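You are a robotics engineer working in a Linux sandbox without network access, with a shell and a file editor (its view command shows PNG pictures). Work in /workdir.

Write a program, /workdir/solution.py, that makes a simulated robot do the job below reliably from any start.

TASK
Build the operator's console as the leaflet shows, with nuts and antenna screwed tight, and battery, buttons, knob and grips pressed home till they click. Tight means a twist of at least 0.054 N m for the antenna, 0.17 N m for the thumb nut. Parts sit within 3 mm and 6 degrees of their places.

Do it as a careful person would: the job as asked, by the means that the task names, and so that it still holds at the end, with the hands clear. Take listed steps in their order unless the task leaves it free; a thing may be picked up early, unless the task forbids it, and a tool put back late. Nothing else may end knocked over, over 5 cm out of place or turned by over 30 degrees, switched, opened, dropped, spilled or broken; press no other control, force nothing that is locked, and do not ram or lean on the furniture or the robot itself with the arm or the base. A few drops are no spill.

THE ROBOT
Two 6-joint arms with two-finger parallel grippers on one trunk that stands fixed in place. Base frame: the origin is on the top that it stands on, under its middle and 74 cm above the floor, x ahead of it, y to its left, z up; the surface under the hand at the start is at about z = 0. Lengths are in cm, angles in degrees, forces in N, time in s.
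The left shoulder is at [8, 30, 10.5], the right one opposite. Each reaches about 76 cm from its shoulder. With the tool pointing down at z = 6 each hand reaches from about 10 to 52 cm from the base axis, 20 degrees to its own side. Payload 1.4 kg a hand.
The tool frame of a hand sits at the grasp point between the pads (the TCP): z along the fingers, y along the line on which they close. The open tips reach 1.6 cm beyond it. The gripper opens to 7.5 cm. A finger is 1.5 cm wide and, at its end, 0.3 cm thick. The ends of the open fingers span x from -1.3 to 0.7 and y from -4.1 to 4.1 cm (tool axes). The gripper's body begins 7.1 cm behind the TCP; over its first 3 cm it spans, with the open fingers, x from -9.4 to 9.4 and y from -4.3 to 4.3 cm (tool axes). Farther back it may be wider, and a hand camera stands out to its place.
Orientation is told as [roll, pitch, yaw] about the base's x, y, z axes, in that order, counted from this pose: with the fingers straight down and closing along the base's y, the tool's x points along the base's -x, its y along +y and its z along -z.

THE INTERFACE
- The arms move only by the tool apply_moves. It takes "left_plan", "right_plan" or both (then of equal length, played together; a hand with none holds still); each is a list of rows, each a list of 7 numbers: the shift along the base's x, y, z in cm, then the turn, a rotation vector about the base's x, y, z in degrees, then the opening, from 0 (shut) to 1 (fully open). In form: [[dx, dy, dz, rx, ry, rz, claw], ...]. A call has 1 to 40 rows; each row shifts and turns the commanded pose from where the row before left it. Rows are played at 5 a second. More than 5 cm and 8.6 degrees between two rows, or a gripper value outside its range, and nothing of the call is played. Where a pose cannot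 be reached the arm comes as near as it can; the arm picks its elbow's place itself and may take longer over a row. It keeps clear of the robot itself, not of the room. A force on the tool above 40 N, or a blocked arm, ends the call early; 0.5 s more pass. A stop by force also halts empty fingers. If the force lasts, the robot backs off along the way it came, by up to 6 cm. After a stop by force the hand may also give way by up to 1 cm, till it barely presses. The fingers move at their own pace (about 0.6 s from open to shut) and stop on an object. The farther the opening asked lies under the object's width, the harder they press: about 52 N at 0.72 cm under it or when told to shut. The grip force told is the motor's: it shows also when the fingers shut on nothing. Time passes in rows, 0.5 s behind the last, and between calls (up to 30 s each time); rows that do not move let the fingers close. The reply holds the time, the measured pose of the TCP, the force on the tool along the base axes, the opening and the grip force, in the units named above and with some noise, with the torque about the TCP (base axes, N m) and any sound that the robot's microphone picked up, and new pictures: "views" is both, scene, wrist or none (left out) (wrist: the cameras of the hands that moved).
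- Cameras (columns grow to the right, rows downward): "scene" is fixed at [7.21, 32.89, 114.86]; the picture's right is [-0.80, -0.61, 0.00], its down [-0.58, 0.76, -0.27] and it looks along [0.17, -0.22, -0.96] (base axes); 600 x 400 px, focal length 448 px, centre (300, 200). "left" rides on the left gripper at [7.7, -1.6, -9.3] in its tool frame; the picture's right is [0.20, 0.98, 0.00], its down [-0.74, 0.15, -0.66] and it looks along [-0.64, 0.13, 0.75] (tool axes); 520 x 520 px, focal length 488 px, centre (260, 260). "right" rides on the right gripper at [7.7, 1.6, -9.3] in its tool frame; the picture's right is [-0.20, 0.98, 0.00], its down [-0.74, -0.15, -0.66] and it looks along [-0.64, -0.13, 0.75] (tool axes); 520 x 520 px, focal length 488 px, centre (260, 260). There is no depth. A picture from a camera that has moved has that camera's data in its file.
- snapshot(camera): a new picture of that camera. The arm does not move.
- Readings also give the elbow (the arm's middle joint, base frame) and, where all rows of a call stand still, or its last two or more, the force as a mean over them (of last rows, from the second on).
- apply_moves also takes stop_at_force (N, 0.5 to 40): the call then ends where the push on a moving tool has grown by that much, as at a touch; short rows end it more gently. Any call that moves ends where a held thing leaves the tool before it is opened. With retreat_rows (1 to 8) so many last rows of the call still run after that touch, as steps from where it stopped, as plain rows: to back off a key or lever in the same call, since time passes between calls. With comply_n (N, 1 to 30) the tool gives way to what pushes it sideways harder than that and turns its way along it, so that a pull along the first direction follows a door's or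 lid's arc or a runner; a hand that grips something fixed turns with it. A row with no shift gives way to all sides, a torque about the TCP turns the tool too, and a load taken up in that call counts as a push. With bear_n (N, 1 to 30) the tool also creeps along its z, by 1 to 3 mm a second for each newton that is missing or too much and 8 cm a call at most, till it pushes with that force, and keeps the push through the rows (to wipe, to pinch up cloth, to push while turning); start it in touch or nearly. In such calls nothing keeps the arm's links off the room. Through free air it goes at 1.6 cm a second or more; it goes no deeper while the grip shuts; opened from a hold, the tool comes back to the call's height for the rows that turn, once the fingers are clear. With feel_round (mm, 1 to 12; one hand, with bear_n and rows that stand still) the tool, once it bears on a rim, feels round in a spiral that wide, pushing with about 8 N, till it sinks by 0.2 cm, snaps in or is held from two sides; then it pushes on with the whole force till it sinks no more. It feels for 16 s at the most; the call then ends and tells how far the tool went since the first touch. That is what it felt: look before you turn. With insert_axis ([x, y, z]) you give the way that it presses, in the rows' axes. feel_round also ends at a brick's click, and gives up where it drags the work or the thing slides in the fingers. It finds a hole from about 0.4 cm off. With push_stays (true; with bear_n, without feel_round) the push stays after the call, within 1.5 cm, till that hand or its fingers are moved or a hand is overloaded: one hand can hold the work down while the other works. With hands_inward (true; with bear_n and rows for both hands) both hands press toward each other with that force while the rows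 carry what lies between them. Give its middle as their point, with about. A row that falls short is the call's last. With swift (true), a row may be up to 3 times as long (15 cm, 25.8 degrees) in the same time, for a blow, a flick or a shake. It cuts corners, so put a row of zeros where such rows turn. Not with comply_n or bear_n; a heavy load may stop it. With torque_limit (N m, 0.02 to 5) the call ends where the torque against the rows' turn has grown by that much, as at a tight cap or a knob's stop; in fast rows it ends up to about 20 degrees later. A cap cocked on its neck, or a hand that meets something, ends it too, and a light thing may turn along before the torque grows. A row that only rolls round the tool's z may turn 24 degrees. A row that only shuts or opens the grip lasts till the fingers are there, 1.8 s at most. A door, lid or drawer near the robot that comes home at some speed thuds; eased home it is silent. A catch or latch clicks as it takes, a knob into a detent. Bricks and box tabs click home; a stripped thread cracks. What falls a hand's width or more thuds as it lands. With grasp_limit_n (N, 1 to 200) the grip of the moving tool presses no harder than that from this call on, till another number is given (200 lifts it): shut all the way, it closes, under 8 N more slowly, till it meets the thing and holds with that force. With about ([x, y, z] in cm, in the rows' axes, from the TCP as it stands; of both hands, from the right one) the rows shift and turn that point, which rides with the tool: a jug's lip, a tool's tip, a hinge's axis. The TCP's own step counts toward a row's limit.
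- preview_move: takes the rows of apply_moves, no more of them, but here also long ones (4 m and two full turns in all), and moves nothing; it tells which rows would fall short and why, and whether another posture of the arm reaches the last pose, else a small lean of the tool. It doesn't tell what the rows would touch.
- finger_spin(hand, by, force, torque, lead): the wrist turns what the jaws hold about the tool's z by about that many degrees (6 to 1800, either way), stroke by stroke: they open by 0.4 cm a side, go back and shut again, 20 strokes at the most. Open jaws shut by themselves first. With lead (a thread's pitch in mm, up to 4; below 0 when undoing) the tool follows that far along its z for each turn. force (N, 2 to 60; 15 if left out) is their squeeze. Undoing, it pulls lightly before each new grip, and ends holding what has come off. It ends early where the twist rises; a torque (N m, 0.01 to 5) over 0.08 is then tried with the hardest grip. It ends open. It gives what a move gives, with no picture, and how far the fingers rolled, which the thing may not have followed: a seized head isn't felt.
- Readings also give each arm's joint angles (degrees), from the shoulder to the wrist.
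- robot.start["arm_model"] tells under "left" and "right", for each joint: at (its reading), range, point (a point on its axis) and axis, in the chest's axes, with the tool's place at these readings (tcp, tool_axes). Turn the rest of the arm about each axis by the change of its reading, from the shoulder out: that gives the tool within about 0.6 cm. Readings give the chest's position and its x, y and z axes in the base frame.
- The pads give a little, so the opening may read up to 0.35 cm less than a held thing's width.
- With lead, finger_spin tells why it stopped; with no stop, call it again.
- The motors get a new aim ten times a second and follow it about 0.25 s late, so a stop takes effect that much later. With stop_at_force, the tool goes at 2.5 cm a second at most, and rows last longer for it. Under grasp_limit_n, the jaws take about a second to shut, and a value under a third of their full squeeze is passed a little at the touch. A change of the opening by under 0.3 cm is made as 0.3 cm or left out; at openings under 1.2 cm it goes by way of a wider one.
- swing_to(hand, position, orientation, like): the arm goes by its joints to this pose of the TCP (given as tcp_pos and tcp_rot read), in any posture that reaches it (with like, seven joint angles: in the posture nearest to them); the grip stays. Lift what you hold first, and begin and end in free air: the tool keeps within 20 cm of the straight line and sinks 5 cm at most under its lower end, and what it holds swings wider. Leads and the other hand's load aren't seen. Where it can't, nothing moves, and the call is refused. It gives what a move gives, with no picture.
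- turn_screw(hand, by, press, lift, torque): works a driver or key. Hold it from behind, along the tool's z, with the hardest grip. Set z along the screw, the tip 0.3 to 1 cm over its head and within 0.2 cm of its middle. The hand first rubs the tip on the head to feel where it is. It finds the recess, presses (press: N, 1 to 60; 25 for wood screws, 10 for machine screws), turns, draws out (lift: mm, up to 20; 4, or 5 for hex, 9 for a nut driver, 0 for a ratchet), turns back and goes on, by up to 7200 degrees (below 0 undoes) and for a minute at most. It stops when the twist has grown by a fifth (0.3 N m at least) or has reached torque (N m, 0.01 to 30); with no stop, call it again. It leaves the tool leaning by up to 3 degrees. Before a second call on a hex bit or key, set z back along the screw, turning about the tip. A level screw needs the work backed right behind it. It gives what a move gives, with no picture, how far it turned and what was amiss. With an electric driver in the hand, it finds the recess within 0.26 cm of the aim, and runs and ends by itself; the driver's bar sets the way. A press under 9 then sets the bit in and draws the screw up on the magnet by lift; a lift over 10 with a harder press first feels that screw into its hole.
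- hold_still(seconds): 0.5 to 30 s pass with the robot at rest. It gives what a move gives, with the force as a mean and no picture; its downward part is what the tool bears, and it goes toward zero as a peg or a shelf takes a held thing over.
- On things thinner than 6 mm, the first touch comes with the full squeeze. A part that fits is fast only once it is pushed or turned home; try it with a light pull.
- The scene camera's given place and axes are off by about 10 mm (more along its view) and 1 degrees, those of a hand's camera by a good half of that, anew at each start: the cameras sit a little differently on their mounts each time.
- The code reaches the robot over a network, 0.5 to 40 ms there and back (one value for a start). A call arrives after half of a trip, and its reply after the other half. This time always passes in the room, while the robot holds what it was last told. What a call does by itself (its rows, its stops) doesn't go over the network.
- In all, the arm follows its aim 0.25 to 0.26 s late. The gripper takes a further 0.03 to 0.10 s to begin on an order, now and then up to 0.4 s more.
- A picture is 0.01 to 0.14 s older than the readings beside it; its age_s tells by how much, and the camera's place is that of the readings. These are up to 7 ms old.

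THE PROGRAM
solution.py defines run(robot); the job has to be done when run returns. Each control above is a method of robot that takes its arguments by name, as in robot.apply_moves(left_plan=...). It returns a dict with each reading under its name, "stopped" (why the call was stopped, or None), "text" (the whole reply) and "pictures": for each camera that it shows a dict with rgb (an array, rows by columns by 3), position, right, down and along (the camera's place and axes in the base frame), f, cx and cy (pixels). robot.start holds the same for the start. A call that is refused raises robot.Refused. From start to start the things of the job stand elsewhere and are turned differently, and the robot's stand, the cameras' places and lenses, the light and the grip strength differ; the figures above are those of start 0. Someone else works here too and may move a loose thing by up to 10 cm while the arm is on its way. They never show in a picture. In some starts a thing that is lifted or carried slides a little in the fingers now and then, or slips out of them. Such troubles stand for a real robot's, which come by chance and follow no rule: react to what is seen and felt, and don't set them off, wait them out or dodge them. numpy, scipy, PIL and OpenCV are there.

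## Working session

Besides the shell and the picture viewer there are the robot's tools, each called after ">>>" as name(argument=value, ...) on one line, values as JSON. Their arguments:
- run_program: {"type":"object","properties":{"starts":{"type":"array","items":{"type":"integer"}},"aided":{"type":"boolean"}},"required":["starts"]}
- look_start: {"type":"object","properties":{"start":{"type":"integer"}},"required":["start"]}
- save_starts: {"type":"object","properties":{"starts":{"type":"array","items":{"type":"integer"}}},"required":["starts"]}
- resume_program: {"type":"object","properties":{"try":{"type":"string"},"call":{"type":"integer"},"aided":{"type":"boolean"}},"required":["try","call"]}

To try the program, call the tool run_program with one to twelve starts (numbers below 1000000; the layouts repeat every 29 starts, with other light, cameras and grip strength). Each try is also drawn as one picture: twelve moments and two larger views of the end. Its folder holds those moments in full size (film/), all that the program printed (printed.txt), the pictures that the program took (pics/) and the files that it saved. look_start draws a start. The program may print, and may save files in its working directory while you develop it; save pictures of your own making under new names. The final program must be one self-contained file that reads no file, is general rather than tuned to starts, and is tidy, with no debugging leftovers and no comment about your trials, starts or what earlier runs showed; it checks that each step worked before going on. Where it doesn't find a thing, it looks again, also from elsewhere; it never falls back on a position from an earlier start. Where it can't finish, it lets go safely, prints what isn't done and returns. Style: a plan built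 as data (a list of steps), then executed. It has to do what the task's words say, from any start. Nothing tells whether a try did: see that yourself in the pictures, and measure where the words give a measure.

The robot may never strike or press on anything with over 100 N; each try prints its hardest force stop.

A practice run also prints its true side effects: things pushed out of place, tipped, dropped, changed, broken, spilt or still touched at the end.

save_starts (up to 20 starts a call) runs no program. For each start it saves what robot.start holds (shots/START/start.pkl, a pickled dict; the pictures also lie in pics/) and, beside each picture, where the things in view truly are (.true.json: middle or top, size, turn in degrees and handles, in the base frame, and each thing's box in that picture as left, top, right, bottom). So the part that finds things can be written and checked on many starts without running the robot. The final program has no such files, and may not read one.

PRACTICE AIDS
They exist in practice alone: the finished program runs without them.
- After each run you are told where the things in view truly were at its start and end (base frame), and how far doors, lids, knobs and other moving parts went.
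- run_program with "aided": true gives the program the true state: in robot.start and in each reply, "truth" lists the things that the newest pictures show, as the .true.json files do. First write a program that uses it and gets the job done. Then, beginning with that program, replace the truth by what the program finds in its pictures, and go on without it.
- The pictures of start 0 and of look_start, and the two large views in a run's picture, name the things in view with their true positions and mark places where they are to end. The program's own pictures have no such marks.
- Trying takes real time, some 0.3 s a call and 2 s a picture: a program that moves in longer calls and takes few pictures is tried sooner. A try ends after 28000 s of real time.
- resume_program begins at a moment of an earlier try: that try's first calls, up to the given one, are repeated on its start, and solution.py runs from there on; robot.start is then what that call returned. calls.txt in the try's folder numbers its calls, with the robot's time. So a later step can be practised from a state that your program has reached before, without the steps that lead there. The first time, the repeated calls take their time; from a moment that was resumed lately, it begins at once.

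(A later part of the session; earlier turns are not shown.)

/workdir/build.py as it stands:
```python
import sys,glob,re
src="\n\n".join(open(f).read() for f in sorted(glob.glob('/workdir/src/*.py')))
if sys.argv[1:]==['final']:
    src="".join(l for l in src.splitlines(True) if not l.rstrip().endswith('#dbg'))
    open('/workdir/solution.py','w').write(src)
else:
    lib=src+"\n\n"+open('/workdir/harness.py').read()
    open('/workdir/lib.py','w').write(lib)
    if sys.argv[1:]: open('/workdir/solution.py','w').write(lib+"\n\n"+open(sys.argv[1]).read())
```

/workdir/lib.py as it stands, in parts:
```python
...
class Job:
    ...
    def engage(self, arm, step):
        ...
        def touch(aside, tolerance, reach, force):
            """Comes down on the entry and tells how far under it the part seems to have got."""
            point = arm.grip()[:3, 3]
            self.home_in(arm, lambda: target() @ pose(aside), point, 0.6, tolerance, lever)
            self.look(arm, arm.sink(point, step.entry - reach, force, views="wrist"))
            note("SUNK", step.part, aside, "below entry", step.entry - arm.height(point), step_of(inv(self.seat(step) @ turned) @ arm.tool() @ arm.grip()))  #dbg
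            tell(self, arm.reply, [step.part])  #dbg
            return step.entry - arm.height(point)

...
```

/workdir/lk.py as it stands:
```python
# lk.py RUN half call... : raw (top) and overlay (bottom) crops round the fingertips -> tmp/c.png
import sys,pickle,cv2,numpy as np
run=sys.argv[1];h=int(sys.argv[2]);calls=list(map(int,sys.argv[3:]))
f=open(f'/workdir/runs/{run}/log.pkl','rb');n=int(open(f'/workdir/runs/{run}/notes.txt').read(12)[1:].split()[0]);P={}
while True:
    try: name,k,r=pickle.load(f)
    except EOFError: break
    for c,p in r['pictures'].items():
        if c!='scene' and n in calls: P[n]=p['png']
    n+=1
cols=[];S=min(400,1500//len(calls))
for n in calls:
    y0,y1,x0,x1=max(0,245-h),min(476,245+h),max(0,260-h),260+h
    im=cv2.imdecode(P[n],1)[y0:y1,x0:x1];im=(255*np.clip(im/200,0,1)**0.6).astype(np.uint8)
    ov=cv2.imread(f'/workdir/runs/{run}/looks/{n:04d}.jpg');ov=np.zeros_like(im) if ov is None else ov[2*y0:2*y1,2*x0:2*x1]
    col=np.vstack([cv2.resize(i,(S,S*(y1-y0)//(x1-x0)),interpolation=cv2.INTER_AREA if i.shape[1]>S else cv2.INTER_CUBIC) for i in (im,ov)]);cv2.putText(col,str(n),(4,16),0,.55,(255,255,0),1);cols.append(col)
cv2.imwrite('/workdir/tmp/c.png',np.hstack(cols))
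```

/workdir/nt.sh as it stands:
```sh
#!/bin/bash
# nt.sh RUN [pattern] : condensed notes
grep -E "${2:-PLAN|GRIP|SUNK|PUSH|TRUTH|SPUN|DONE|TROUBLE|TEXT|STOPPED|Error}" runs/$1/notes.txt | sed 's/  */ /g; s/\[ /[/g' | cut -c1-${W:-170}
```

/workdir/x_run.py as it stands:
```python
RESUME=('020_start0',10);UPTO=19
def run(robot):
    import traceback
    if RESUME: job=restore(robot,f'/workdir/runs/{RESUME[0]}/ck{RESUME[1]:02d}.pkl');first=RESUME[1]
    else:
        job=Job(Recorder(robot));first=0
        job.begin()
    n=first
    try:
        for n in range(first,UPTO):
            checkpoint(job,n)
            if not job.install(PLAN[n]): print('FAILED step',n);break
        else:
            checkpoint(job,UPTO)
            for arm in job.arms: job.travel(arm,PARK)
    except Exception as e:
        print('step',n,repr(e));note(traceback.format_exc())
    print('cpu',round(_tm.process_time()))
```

```bash
cd /workdir; W=130 ./nt.sh 022_start0 "TROUBLE|TEXT|PLAN|DONE|SUNK|PUSH|GAUGE|GRIP|SLID|TRUTH (stop|dial)" | sed 's/ below entry//' | head -100
```

```text
[692 0s] PLAN yellow button 15.50 left [14.06 34.75] lean [-35. -0.] [33. 48.]
[701 1121s] GRIP yellow button left opening 1.66 pad in part [-0.04 0.34 0.93] off [-0.32 0.05 -0.13 0.46 0.38 -0.01]
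[707 1132s] PLAN yellow button 3.21 left [33.17 48.29] lean [-0. -0.] None
[719 1151s] GRIP yellow button left opening 1.64 pad in part [-0. 0.02 0.87] off [0.01 -0.02 0.13 -1.27 0.2 -0.93]
[725 1164s] SUNK yellow button [0, 0.55, 0] 0.01 [0.84 0.15 0.69 -0.23 -1.51 -0.97]
[731 1171s] SUNK yellow button [0, 0, 0] 0.62 [-0.08 -0.03 0.08 -0.66 0.32 0.13]
[732 1172s] TEXT apply_moves ['heard: snap']
[732 1172s] PUSH 8 [0.04 -0.07 -0.13 -0.81 -0.22 40.12] [1.2, -1.6, 15.6]
[735 1176s] GAUGE yellow button edges 0.72 like 0.64 surprise 1.53 share 1.00 [-0.01 -0.1 -0.13 -0.12 -0.04 0.02]
[735 1176s] DONE yellow button
[735 1176s] PLAN blue button 7.03 left [52.82 8.96] lean [-0. -0.] None
[753 1204s] GRIP blue button left opening 1.66 pad in part [-0.01 0.03 0.92] off [-0.03 -0.02 0.08 -0.19 -0.07 -1.73]
[757 1214s] SUNK blue button [0, 0.55, 0] 0.07 [-0.38 -0.29 0.63 0.01 0.79 -1.38]
[769 1229s] SUNK blue button [0, 0, 0] 0.64 [0.08 0.01 0.06 1.15 -0.57 -1.57]
[770 1230s] TEXT apply_moves ['heard: snap']
[770 1230s] PUSH 8 [0.01 -0.1 -0.18 -0.21 -2.13 -171.6 ] [0.1, -1.9, 15.9]
[773 1234s] GAUGE blue button edges 0.50 like 0.67 surprise 0.91 share 1.00 [0.05 0.02 0. -0.64 -0.57 0.02]
[773 1234s] DONE blue button
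[774 1234s] PLAN white button 3.37 left [24.19 37.13] lean [-0. -0.] None
[779 1244s] GRIP white button left opening 1.68 pad in part [0.2 0.07 0.92] off [-0.21 0.02 0.08 0.09 -0.11 -0.24]
[786 1257s] SUNK white button [0, 0.55, 0] -0.04 [-0.06 0.53 0.74 0.73 0.01 -1. ]
[801 1275s] SUNK white button [0, 0, 0] 0.64 [-0.02 -0.09 0.06 -0.53 -0.14 -1.34]
[802 1277s] TEXT apply_moves ['heard: snap']
[802 1277s] PUSH 8 [0.04 -0.07 -0.16 -0.46 -0.27 -61.34] [0.1, -1.9, 15.0]
[805 1280s] GAUGE white button edges 0.74 like 0.77 surprise 1.21 share 1.00 [-0.02 -0.07 0.02 -0.9 0.7 0.01]
[805 1280s] DONE white button
[805 1280s] PLAN stop button 6.79 right [37.44 -26.37] lean [-0. -0.] None
[811 1294s] GRIP stop button right opening 3.00 pad in part [0. -0.09 1.05] off [0.08 -0.02 0.15 0.3 0.1 0.14]
[812 1298s] SLID 4.98 1.25 [-0.03 -0.08 0.11 1.44 -0.48 0.01]
[814 1300s] SLID 4.98 1.20 [0. 0.03 0.07 2.65 -0.68 -0.02]
[817 1304s] SUNK stop button [0, 0.55, 0] -0.11 [-0.53 0.05 1.08 2.55 -1.03 -0.36]
[817 1304s] TRUTH stop button [36. 4.9 6.5] 56.00 tilt 2 foot [5.2, 7.8]
[824 1313s] SUNK stop button [0, 0, 0] 0.56 [0.11 0.04 0.34 2.68 -2.24 -0.31]
[824 1313s] TRUTH stop button [36.2 5.4 5.9] 56.00 tilt 2 foot [4.6, 7.2]
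[825 1315s] TEXT apply_moves ['heard: snap']
[825 1315s] PUSH 8 [-0.11 -0.16 0.1 3.53 4.82 179.59] [1.2, 3.6, 15.3]
[825 1315s] TRUTH stop button [36.1 5.4 5.8] 56.00 tilt 2 foot [4.5, 7.1]
[828 1318s] GAUGE stop button edges 0.94 like 0.78 surprise 4.67 share 1.00 [0.01 -0.08 0.51 2.45 -0.44 0.02]
[828 1318s] TRUTH stop button [36.1 5.4 5.8] 56.00 tilt 0 foot [4.6, 7.0]
[828 1318s] DONE stop button
[829 1318s] PLAN dial knob 4.02 left [23.55 28.76] lean [-0. -0.] None
[835 1330s] GRIP dial knob left opening 2.04 pad in part [0.07 -0.06 1.09] off [-0.08 -0.01 0.01 0.27 -0.44 -0.16]
[838 1335s] SLID 3.56 2.32 [-0.05 -0.01 0.07 -1.37 -2.78 -0. ]
[848 1346s] SUNK dial knob [0, 0.55, 0] 0.20 [0.25 0.42 0.77 -1.78 -3.18 0.6 ]
[848 1346s] TRUTH dial knob [35.7 10.9 6.2] -132.00 tilt 1 foot [5.3, 7.1]
[852 1351s] SUNK dial knob [0, 0, 0] -0.08 [-0.08 0.18 0.98 0.22 1.01 -0.43]
[852 1351s] TRUTH dial knob [36.1 10.8 6.2] -133.00 tilt 4 foot [5.2, 7.2]
[853 1353s] TEXT apply_moves ['heard: snap']
[892 1403s] SLID 3.56 1.21 [0.03 -0.01 0.07 -0.76 -2.58 0.07]
[892 1403s] SUNK dial knob [0, 0, 0] 0.69 [0.08 -0.03 0.28 -2.37 -1.27 -1.05]
[892 1403s] TRUTH dial knob [36.2 11. 5.5] -133.00 tilt 2 foot [4.6, 6.4]
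[893 1404s] PUSH 8 [-0.15 -0.06 0.18 -2.47 3.18 -171.03] [0.4, -1.9, 13.6]
[893 1404s] TRUTH dial knob [36.2 11. 5.5] -133.00 tilt 2 foot [4.5, 6.4]
[894 1406s] PUSH 14 [-0.23 -0.23 -0.05 -2.65 2.87 -171.21] [1.9, -2.5, 21.5]
[894 1406s] TRUTH dial knob [36.2 11. 5.5] -133.00 tilt 2 foot [4.5, 6.4]
[895 1407s] PUSH 20 [-0.29 -0.35 -0.19 -2.82 2.59 -171.42] [1.3, -1.9, 25.8]
[895 1407s] TRUTH dial knob [36.2 10.9 5.4] -133.00 tilt 1 foot [4.5, 6.4]
[896 1409s] PUSH 26 [-0.34 -0.45 -0.62 -3.1 2.09 -171.61] [1.3, -2.6, 30.1]
[896 1409s] TRUTH dial knob [36.2 10.9 5.4] -133.00 tilt 1 foot [4.5, 6.3]
[897 1411s] PUSH 32 [-0.36 -0.5 -0.75 -3.16 1.99 -171.79] [1.5, -1.8, 36.3]
[897 1411s] TRUTH dial knob [36.2 10.9 5.4] -133.00 tilt 0 foot [4.5, 6.3]
[897 1411s] TROUBLE the dial knob does not click
[899 1414s] PLAN dial knob 5.15 left [35.36 10.88] lean [-0. -0.] None
[910 1426s] GRIP dial knob left opening 2.04 pad in part [0.03 0.02 1.12] off [-0.02 0.04 -0.02 0.59 0.29 -0.47]
[911 1428s] PUSH 8 [-0.04 0. 0.07 -0.19 -0.32 -170.34] [0.7, -1.0, 15.6]
[911 1428s] TRUTH dial knob [36.3 10.8 5.4] -133.00 tilt 0 foot [4.5, 6.3]
[912 1429s] PUSH 14 [-0.1 -0.12 -0.1 -0.28 -0.47 -170.41] [1.0, -1.1, 21.7]
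[912 1429s] TRUTH dial knob [36.3 10.8 5.4] -133.00 tilt 0 foot [4.5, 6.3]
[913 1430s] PUSH 20 [-0.18 -0.27 -0.33 -0.53 -0.89 -170.5 ] [-0.3, -1.2, 24.4]
[913 1430s] TRUTH dial knob [36.3 10.8 5.4] -133.00 tilt 0 foot [4.5, 6.3]
[914 1432s] PUSH 26 [-0.21 -0.33 -0.65 -0.71 -1.13 -170.6 ] [1.0, -0.8, 30.8]
[914 1432s] TRUTH dial knob [36.3 10.8 5.4] -133.00 tilt 0 foot [4.5, 6.3]
[915 1434s] PUSH 32 [-0.24 -0.38 -0.94 -0.69 -1.1 -170.91] [1.1, 0.3, 34.7]
[915 1434s] TRUTH dial knob [36.3 10.8 5.4] -133.00 tilt 0 foot [4.5, 6.3]
[915 1434s] TROUBLE the dial knob does not click
[916 1435s] TEXT apply_moves ['stopped in row 1 (left hand): the force on the tool passed its limit at 42 N (the readings are from
[917 1436s] PLAN dial knob 5.21 left [35.53 10.83] lean [-0. -0.] None
[926 1452s] GRIP dial knob left opening 2.08 pad in part [-0.07 0.02 1.12] off [-0.07 0.04 -0.02 0.33 0.05 0.42]
[927 1454s] PUSH 8 [-0.09 -0.01 0.05 0.21 -0.43 -170.36] [-0.9, 0.1, 12.8]
[927 1454s] TRUTH dial knob [36.3 10.8 5.4] -133.00 tilt 0 foot [4.5, 6.3]
[928 1455s] PUSH 14 [-0.03 -0.04 0.02 0.4 -0.67 -170.35] [-0.6, 0.0, 19.6]
[928 1455s] TRUTH dial knob [36.3 10.8 5.4] -133.00 tilt 0 foot [4.5, 6.3]
[929 1456s] PUSH 20 [-0.15 -0.23 -0.22 0.1 -1.22 -170.35] [-1.3, -0.7, 25.4]
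[929 1456s] TRUTH dial knob [36.3 10.8 5.4] -133.00 tilt 0 foot [4.5, 6.3]
[930 1458s] PUSH 26 [-0.17 -0.32 -0.62 -0.28 -1.87 -170.33] [-0.7, 0.7, 29.6]
[930 1458s] TRUTH dial knob [36.3 10.8 5.4] -134.00 tilt 0 foot [4.5, 6.3]
[931 1460s] PUSH 32 [-0.15 -0.35 -1.09 -0.58 -2.41 -170.32] [0.3, -1.1, 33.9]
[931 1460s] TRUTH dial knob [36.3 10.8 5.4] -134.00 tilt 0 foot [4.5, 6.3]
[931 1460s] TROUBLE the dial knob does not click
[933 1463s] PLAN dial knob 5.26 left [35.52 10.91] lean [-0. -0.] None
[938 1474s] GRIP dial knob left opening 2.06 pad in part [0.1 -0.12 1.15] off [-0.15 0.02 -0.05 0.14 -0.1 -0.02]
[939 1475s] PUSH 8 [-0.05 0.06 0.11 -0.34 -0.09 -170.87] [-0.7, 0.8, 13.0]
[939 1475s] TRUTH dial knob [36.3 10.8 5.4] -134.00 tilt 0 foot [4.5, 6.3]
[940 1476s] PUSH 14 [-0.09 -0.01 0.02 -0.53 -0.28 -170.87] [0.6, -0.6, 21.2]
[940 1476s] TRUTH dial knob [36.3 10.8 5.4] -134.00 tilt 0 foot [4.5, 6.3]
[941 1478s] PUSH 20 [-0.21 -0.19 -0.21 -0.94 -0.73 -170.87] [0.4, 0.2, 25.3]
[941 1478s] TRUTH dial knob [36.3 10.8 5.4] -134.00 tilt 0 foot [4.5, 6.3]
[942 1479s] PUSH 26 [-0.25 -0.24 -0.61 -1.39 -1.47 -170.86] [0.7, -0.3, 30.4]
[942 1479s] TRUTH dial knob [36.3 10.8 5.4] -133.00 tilt 0 foot [4.5, 6.3]
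[943 1481s] PUSH 32 [-0.26 -0.27 -1.08 -1.62 -1.86 -170.85] [-1.6, 0.3, 33.8]
```

```bash
cd /workdir; ls runs/022_start0/looks | tr '\n' ' ' | sed 's/.jpg//g' | cut -c200-520; python lk.py 022_start0 110 810 812 828 834 838
```

```text
 0783 0785 0786 0788 0793 0798 0800 0801 0805 0807 0809 0810 0811 0812 0814 0816 0817 0819 0823 0824 0828 0831 0833 0834 0835 0836 0838 0840 0844 0847 0848 0851 0852 0855 0861 0867 0873 0879 0885 0891 0892 0899 0900 0902 0905 0908 0909 0910 0918 0920 0924 0925 0926 0933 0934 0936 0937 0938 0945 0946 0948 0950 0953 0954 
```

View /workdir/tmp/c.png

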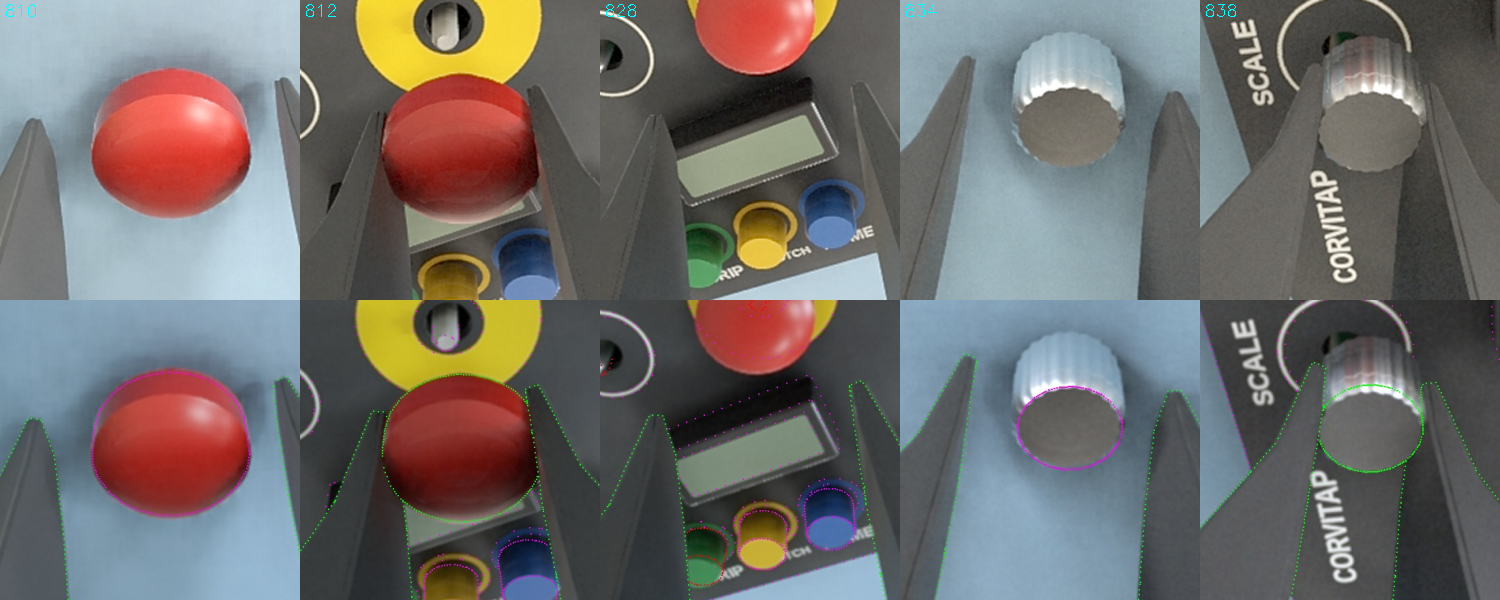

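```bash
cd /workdir; ls; wc -l src/*.py *.py; cat go.sh nt.sh
```

```text
__pycache__
backup
build.py
crop.py
dev.py
ed.py
fake.py
go.sh
harness.py
kin.py
ld.py
lib.py
lk.py
mdl.py
mont.py
nt.sh
old_arm.py
old_geom.py
old_vision.py
pics
replay.py
rig.py
runs
scratch
sheet.py
shots
solution.py
src
start0
t1.py
t10.py
t11.py
t12.py
t13.py
t14.py
t15.py
t16.py
t17.py
t18.py
t19.py
t2.py
t20.py
t21.py
t22.py
t23.py
t24.py
t25.py
t26.py
t27.py
t28.py
t29.py
t3.py
t30.py
t31.py
t32.py
t33.py
t34.py
t4.py
t5.py
t6.py
t7.py
t8.py
t9.py
tmp
x_base.py
x_guard.py
x_run.py
x_survey.py
   150 src/a_geom.py
   143 src/b_parts.py
   242 src/c_vision.py
    77 src/d_arm.py
   303 src/e_world.py
   219 src/f_hand.py
   156 src/g_paths.py
   140 src/h_plan.py
   340 src/i_job.py
     9 build.py
    15 crop.py
    41 dev.py
     2 ed.py
    22 fake.py
    71 harness.py
    32 kin.py
    27 ld.py
  1859 lib.py
    17 lk.py
   128 mdl.py
    15 mont.py
    69 old_arm.py
   133 old_geom.py
   165 old_vision.py
    36 replay.py
    26 rig.py
     9 sheet.py
  1879 solution.py
    15 t1.py
    34 t10.py
    19 t11.py
    17 t12.py
    12 t13.py
    11 t14.py
    13 t15.py
    28 t16.py
    33 t17.py
    18 t18.py
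    11 t19.py
    32 t2.py
    16 t20.py
    24 t21.py
    15 t22.py
    13 t23.py
    16 t24.py
    40 t25.py
    46 t26.py
    24 t27.py
     9 t28.py
    28 t29.py
    42 t3.py
     9 t30.py
    10 t31.py
    12 t32.py
    19 t33.py
    39 t34.py
    60 t4.py
    19 t5.py
    21 t6.py
    20 t7.py
    39 t8.py
    29 t9.py
    21 x_base.py
    34 x_guard.py
    18 x_run.py
     7 x_survey.py
  7198 total
#!/bin/bash
# go.sh [RUN k [UPTO]] : build, fresh or resuming
cd /workdir
if [ -n "$1" ] && [ "$1" != "-" ]; then sed -i "1s/.*/RESUME=('$1',$2);UPTO=${3:-19}/" x_run.py; grep "CHECKPOINT $2 " runs/$1/notes.txt; else sed -i "1s/.*/RESUME=None;UPTO=${2:-19}/" x_run.py; fi
python build.py x_run.py && python -m py_compile solution.py
#!/bin/bash
# nt.sh RUN [pattern] : condensed notes
grep -E "${2:-PLAN|GRIP|SUNK|PUSH|TRUTH|SPUN|DONE|TROUBLE|TEXT|STOPPED|Error}" runs/$1/notes.txt | sed 's/  */ /g; s/\[ /[/g' | cut -c1-${W:-170}
```

```bash
cd /workdir; cat src/i_job.py
```

```text
# ----------------------------------------------------------------------------------------------
# The job
# ----------------------------------------------------------------------------------------------

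LOOKOUTS = [(31, 8), (13, 11), (46, 8), (47, 26), (33, 25), (22, 32), (13, 50), (30, 46), (47, 44), (44, 58), (28, 60)]
PITCH, IDLE_TWIST = 0.1, 0.05


class Job:
    def __init__(self, robot):
        self.robot, self.world = robot, World()
        self.arms = [Arm(robot, self.world, name) for name in ("left", "right")]
        self.wall = max(45, robot.start["left_tcp_pos"][1] + 8)

    def begin(self):
        for arm in self.arms:
            self.look(arm, self.robot.start)
            arm.sync()
        self.survey(lambda: all(thing.known for thing in self.world.things))

    def room(self, arm, but=None):
        return Room(arm, self.wall, but)

    def look(self, arm, reply=None):
        reply = reply if reply and arm.name in reply.get("pictures", {}) else self.robot.snapshot(camera=arm.name)
        look = Look(self.world, arm, reply["pictures"][arm.name])
        look.track_all()
        if arm.held and not look.holding:
            shown(look)  #dbg
            raise Trouble("the part has moved in the fingers")
        look.discover()
        if self.world.case.known:
            self.wall = self.world.frame(self.world.case)[1, 3] + 58
        shown(look)  #dbg
        return look

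    def cloud(self, arm):
        cloud = hand_cloud(max(arm.opening, arm.claw * WIDEST))
        return np.vstack([cloud, part_cloud(arm.held.kind, arm.grip())]) if arm.held else cloud

    def travel(self, arm, goal, level=CRUISE, **options):
        for other in self.arms:
            if other is not arm and np.abs(other.link - PARK).max() > 5 and goal is not PARK:
                self.travel(other, PARK)
        room, cloud = self.room(arm), self.cloud(arm)
        path = room.route(arm.link, goal, cloud, level)
        if path is None:
            first, second = room.route(arm.link, PARK, cloud, level), room.route(PARK, goal, cloud, level)
            if first is None or second is None:
                raise Trouble("there is no free way for the arm")
            path = first + second
        return arm.move(path, **options)

    def view(self, spot, distance=34.0):
        """Looks down on a spot of the table with the nearer hand."""
        spot = np.array([*spot[:2], 0.0])
        for arm in sorted(self.arms, key=lambda one: -one.side * spot[1])[:1 if abs(spot[1]) > 12 else 2]:
            for reach in (distance, 0.85 * distance, 1.15 * distance):
                posture = self.room(arm).viewpoint(spot, reach)
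                if posture is not None:
                    arm.claw = 1.0
                    with suppress(Trouble):
                        return self.look(arm, self.travel(arm, posture, views="wrist"))
        note("NO VIEW", spot)  #dbg
        return None

    def survey(self, done, shift=0.0):
        """Looks over the table, side by side and from the middle outward, until done() says so."""
        for side in (1, -1):
            for x, y in LOOKOUTS:
                middle = self.world.state[self.world.case.slots[1]] if self.world.case.known else 0
                if done():
                    return
                if abs(side * y - middle) < 56:
                    self.view([x + shift, side * (y + shift)])

    def find(self, name):
        """The loose things of a kind; looks again, closer and from elsewhere, until there is one."""
        world = self.world
        for shift in (0, -5, 4):
            hints = sorted((hint for hint in world.hints if hint[1] == name), key=lambda hint: -hint[0])
            world.hints = [hint for hint in world.hints if hint[1] != name]
            for _, _, place in hints[:4]:
                if not world.loose(name):
                    self.view(place, 27)
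            self.survey(lambda: world.loose(name), shift)
            if world.loose(name):
                return world.loose(name)
        raise Trouble(f"the {name} is nowhere to be seen")

    def base(self, step):
        """The thing that a step's part goes onto, and the part's place on it."""
        bases = [thing for thing in self.world.things if thing.kind.name == step.base and (thing.step or step.base == "case")]
        base = min(bases, key=lambda thing: norm(np.subtract(step.place, thing.step.place)) if thing.step else 0)
        return base, np.subtract(step.place, base.step.place if base.step else 0)

    def seat(self, step):
        base, place = self.base(step)
        return self.world.ground(base) @ pose([*place, step.seat])

    def home_in(self, arm, target, point, gap, tolerance, lever=0.0):
        """Hovers gap above the pose target(), so that lowering the shoulder alone lands a point of the tool there."""
        look = None
        for count in range(7):
            goal = target()
            height = carry(goal, point)[2]
            miss = norm(arm.miss(goal, point, lever))
            tilt = tilt_of(goal @ inv(arm.tool(arm.lowered(arm.link, point, height))))
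            astray = miss > (0.5 if lever else 0.75) or tilt > 3 + 0.5 * count
            note("  home", miss * 10, "over", arm.height(point) - height, "tilt", tilt)  #dbg
            if look and not astray and miss < 1.3 * tolerance and arm.height(point) > height + 0.15:
                break
            if astray:
                hover = arm.lowered(arm.posture(goal, arm.link)[0], point, height + gap)
                arm.move(self.room(arm).column(hover, arm.height(point) - height - gap)[::-1], 0.3)
            if not -0.25 < arm.height(point) - height - gap < 0.45:
                arm.sink(point, height + gap)
            if look:
                arm.trim(goal, point, lever, tolerance)
            look = self.look(arm)
        return look

    def pick(self, thing, grip):
        arm, world, kind = grip.arm, self.world, thing.kind
        before = world.frame(thing)
        thing.failures.append((self.arms.index(arm), (before @ grip.tool)[:3, :3]))
        arm.claw = (grip.width + GAPE) / WIDEST
        above = self.room(arm).column(arm.posture(before @ grip.tool)[0], 6.5)[-1]
        look = self.look(arm, self.travel(arm, above, views="wrist"))
        if thing not in look.seen:
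            world.lose(thing, before[:2, 3])
        if thing not in look.seen or norm((world.frame(thing) - before)[:2, 3]) > 1.5:
            raise Trouble(f"the {kind.name} is not where it was")

        def target():
            return world.frame(thing) @ grip.tool

        self.home_in(arm, target, PAD, 0.6, 0.08, 2.0 if kind.period else 0.0)
        self.look(arm, arm.settle(PAD, carry(target(), PAD)[2], views="wrist"))
        reply = arm.spread(0, grasp_limit_n=kind.squeeze, views="wrist")
        look = Look(world, arm, reply["pictures"][arm.name])
        if not look.track(thing, 0.15) or abs(arm.opening - grip.width) > 0.6:
            raise Trouble(f"the fingers have not taken the {kind.name} properly")
        arm.held, arm.hold, thing.known = thing, inv(arm.camera()) @ world.frame(thing), False
        arm.felt = np.zeros(3)
        note("GRIP", kind.name, arm.name, "opening", arm.opening, "pad in part", carry(inv(arm.grip()), PAD), "off", step_of(inv(grip.tool) @ inv(arm.grip())))  #dbg
        shown(look)  #dbg

    def bring(self, arm, frame, rise):
        """Carries the held part to rise above a pose or one that is as good; returns the turn between the two."""
        kind = arm.held.kind
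        turns = np.array([pose(yaw=yaw) for yaw in range(0, 360, kind.period or 10)])
        for _ in range(4):
            room, grip = self.room(arm), arm.grip()
            tools = frame @ turns @ inv(grip)
            costs = np.min([rate(room, pose(UP * lift) @ tools, arm.opening + LET_GO, min(rise, 2.5) - lift) + 20 * lift
                            for lift in (0, 0.4)], axis=0)
            if not np.isfinite(costs.min()):
                raise Trouble("the hand cannot get there with this grip")
            if kind.tight:
                costs -= 0.2 * np.cumprod([np.roll(np.isfinite(costs), count) for count in range(20)], axis=0).sum(0)
            best = costs.argmin()
            self.look(arm, self.travel(arm, room.column(arm.posture(tools[best])[0], rise)[-1], 3, views="wrist"))
            if norm(step_of(inv(grip) @ arm.grip()) / [1, 1, 1, 10, 10, 10]) < 0.5:
                return turns[best]
        raise Trouble("the part keeps sliding in the fingers")

    def let_go(self, arm):
        """Opens the fingers, rises and looks down."""
        arm.held = None
        if not arm.claw:
            arm.spread(arm.opening + LET_GO + 0.2, grasp_limit_n=200)
        return self.look(arm, arm.move(self.room(arm).column(arm.link, 6.5)[1:], 0.4, views="wrist"))

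    def set_down(self, arm, frame):
        thing = arm.held
        frame = frame @ self.bring(arm, frame, 2.5)
        point = arm.grip()[:3, 3]
        arm.move(self.room(arm).column(arm.posture(frame @ inv(arm.grip()), arm.link)[0], 2)[::-1], 0.2, False)
        arm.sink(point, -0.2, 2)
        arm.relax()
        there = arm.tool() @ arm.grip()
        self.world.put(thing, [*there[:2, 3], yaw_of(there)], (0.3, 0.3, 3))
        self.let_go(arm)

    def fetch(self, step):
        """Takes a step's part in a grip with which it can be fitted; returns the arm that has it."""
        for _ in range(3):
            things = [thing for thing in self.world.things if thing.step == step] or self.find(step.part)
            plans = [Planner([self.room(arm, thing) for arm in self.arms], thing, self.seat(step), step) for thing in things]
            plan = min(plans, key=lambda one: one.cost)
            note("PLAN", step.part, plan.cost, plan.grip.arm.name, plan.frame[:2, 3], "lean", np.degrees(np.arcsin(-plan.grip.tool[2, :2])), None if plan.relay is None else plan.relay[:2, 3])  #dbg
            if not np.isfinite(plan.cost):
                break
            self.pick(plan.thing, plan.grip)
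            if plan.relay is None:
                return plan.grip.arm
            self.set_down(plan.grip.arm, plan.relay)
        raise Trouble(f"no grip suits the {step.part}")

    def engage(self, arm, step):
        """Brings the held part into its pocket or onto its pin."""
        thing, depth = arm.held, step.entry - step.seat
        lever = min(thing.kind.shape.size / 2.7, 11) if thing.kind.period else 0.0
        turned = self.bring(arm, self.seat(step), max(depth + 1.8, 4.6 if lever > 10 else 0))

        def target():
            return self.seat(step) @ turned @ pose(UP * depth) @ inv(arm.grip())

        def touch(aside, tolerance, reach, force):
            """Comes down on the entry and tells how far under it the part seems to have got."""
            point = arm.grip()[:3, 3]
            self.home_in(arm, lambda: target() @ pose(aside), point, 0.6, tolerance, lever)
            self.look(arm, arm.sink(point, step.entry - reach, force, views="wrist"))
            note("SUNK", step.part, aside, "below entry", step.entry - arm.height(point), step_of(inv(self.seat(step) @ turned) @ arm.tool() @ arm.grip()))  #dbg
            tell(self, arm.reply, [step.part])  #dbg
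            return step.entry - arm.height(point)

        def back_off(under):
            ray = unit(arm.hold[:3, 3])
            arm.felt += ray * under / (arm.camera()[2, :3] @ ray)
            arm.sink(arm.grip()[:3, 3], step.entry + 0.7)

        least = 0.55 * min(depth, 0.9)
        if step.base != "case" or step.action == "screw":
            back_off(touch([0, 0.55, 0], 0.12, 0.5, 3))
            least = 0.2
        for _ in range(5):
            under = touch([0, 0, 0], 0.05, 0.4 if step.action == "screw" else 0.8, 4)
            if under > least:
                base, place = self.base(step)
                spreads = (0.06, 0.06, 0.3 + 0.8 / max(lever, 1))
                self.world.put(thing, [*place, yaw_of(turned)], spreads, pose(UP * (step.entry - under)), base)
                thing.step, thing.known = step, False
                return
            back_off(under)
            least = 0.2
        raise Trouble(f"the {step.part} does not go in")

    def lay(self, arm, step):
        point = arm.grip()[:3, 3]
        reply = arm.push(point, max(arm.height(point) - step.seat, 0), 3)
        note("PUSH lay", step_of(inv(self.seat(step)) @ arm.tool() @ arm.grip()), reply[arm.name + "_force"])  #dbg
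        tell(self, reply, [step.part])  #dbg

    def press(self, arm, step):
        for force in (8, 14, 20, 26, 32):
            reply = arm.push(arm.grip()[:3, 3], 0.2, force)
            note("PUSH", force, step_of(inv(self.seat(step)) @ arm.tool() @ arm.grip()), reply[arm.name + "_force"])  #dbg
            tell(self, reply, [step.part])  #dbg
            if "snap" in reply["text"] or "click" in reply["text"]:
                return
        raise Trouble(f"the {step.part} does not click")

    def stroke(self, arm, point, twists, enough, pace):
        """Turns what the hand grips as far as the wrist goes, a little at a time; returns the angle and the twist."""
        postures, done, twist = arm.orbit(arm.tool(), carry(arm.tool(), point), -1)[1:], 0, 0.0
        while done < len(postures) and twist < enough:
            part = postures[done:done + (1 if twist > 0.05 else pace)]
            twists.append(arm.move(part, 0.95, False)[arm.name + "_torque"][2])
            done, twist = done + len(part), twists[-1] - np.median(twists)
            note("SPUN", done * NOTCH, "twist", twist, twists[-1], arm.reply[arm.name + "_force"], "pad", arm.height(PAD))  #dbg
            tell(self, arm.reply, ["thumb nut", "antenna"])  #dbg
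        return done * NOTCH, twist

    def regrip(self, arm, thing):
        """Opens the fingers round a part on its thread, turns them back and shuts them again."""
        width, height = arm.opening, thing.rest[2, 3] + thing.kind.level
        arm.relax()
        arm.held = None
        arm.spread(width + 2.0)

        def target():
            yaw = yaw_of(arm.tool() @ pose(axes=DOWN))
            return pose([*self.world.ground(thing)[:2, 3], height], turn([0, 0, yaw]) @ DOWN) @ pose(-PAD)

        look = self.look(arm, arm.move(arm.orbit(target(), carry(target(), PAD), 1), free=False, views="wrist"))
        note("SPUN back", carry(arm.tool(), PAD) - carry(target(), PAD), "rest", thing.rest[2, 3])  #dbg
        look.gauge(thing)  #dbg
        if abs(arm.height(PAD) - height) > 0.25:
            arm.settle(PAD, height)
        arm.trim(target(), PAD, 0, 0.15)
        arm.spread(0)
        note("SPUN grip", carry(arm.tool(), PAD) - carry(target(), PAD), arm.opening)  #dbg
        if abs(arm.opening - width) > 0.35:
            raise Trouble(f"the fingers have missed the {thing.kind.name}")

    def screw(self, arm, step):
        thing, point, twists = arm.held, arm.grip()[:3, 3], [IDLE_TWIST] * 5
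        enough, height = thing.kind.tight + 0.11, thing.rest[2, 3]
        arm.relax()
        for _ in range(50):
            angle, twist = self.stroke(arm, point, twists, enough, 4 if height > step.seat + 0.17 else 2)
            height -= PITCH * angle / 360
            thing.rest[2, 3], point = max(height, step.seat), PAD
            note("STROKE", angle, height, twist)  #dbg
            if twist >= enough:
                return
            if height < step.seat - 0.5:
                break
            self.regrip(arm, thing)
        raise Trouble(f"the {step.part} does not get tight")

    def install(self, step):
        """Does one step of the plan, anew from what is seen where something goes wrong; tells whether it is done."""
        for _ in range(6):
            try:
                arm = self.fetch(step)
                thing = arm.held
                if not thing.step:
                    self.engage(arm, step)
                getattr(self, step.action)(arm, step)
                arm.relax()
                look = self.let_go(arm)
                thing.rest[2, 3], thing.known = step.seat, True
                look.gauge(thing)
                tell(self, arm.reply, [step.part])  #dbg
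                note("DONE", step.part)  #dbg
                return True
            except (Trouble, self.robot.Refused) as trouble:
                note("TROUBLE", str(trouble))  #dbg
                self.recover(step)
        return False

    def recover(self, step):
        """Leaves the hands empty and in free air."""
        for arm in self.arms:
            thing = arm.held
            if thing and not thing.step and arm.opening > 0.5:
                for frame, _ in zip(free_places(self.room(arm), thing.kind, [arm], arm.tool()[:2, 3]), range(4)):
                    with suppress(Trouble):
                        self.set_down(arm, frame)
                        break
            elif thing and not thing.step:
                self.world.lose(thing, arm.tool()[:2, 3])
            if not arm.claw or arm.height(PAD) < CRUISE:
                with suppress(Trouble):
                    self.let_go(arm)
        for thing in self.world.things:
            thing.known |= thing.step == step
```

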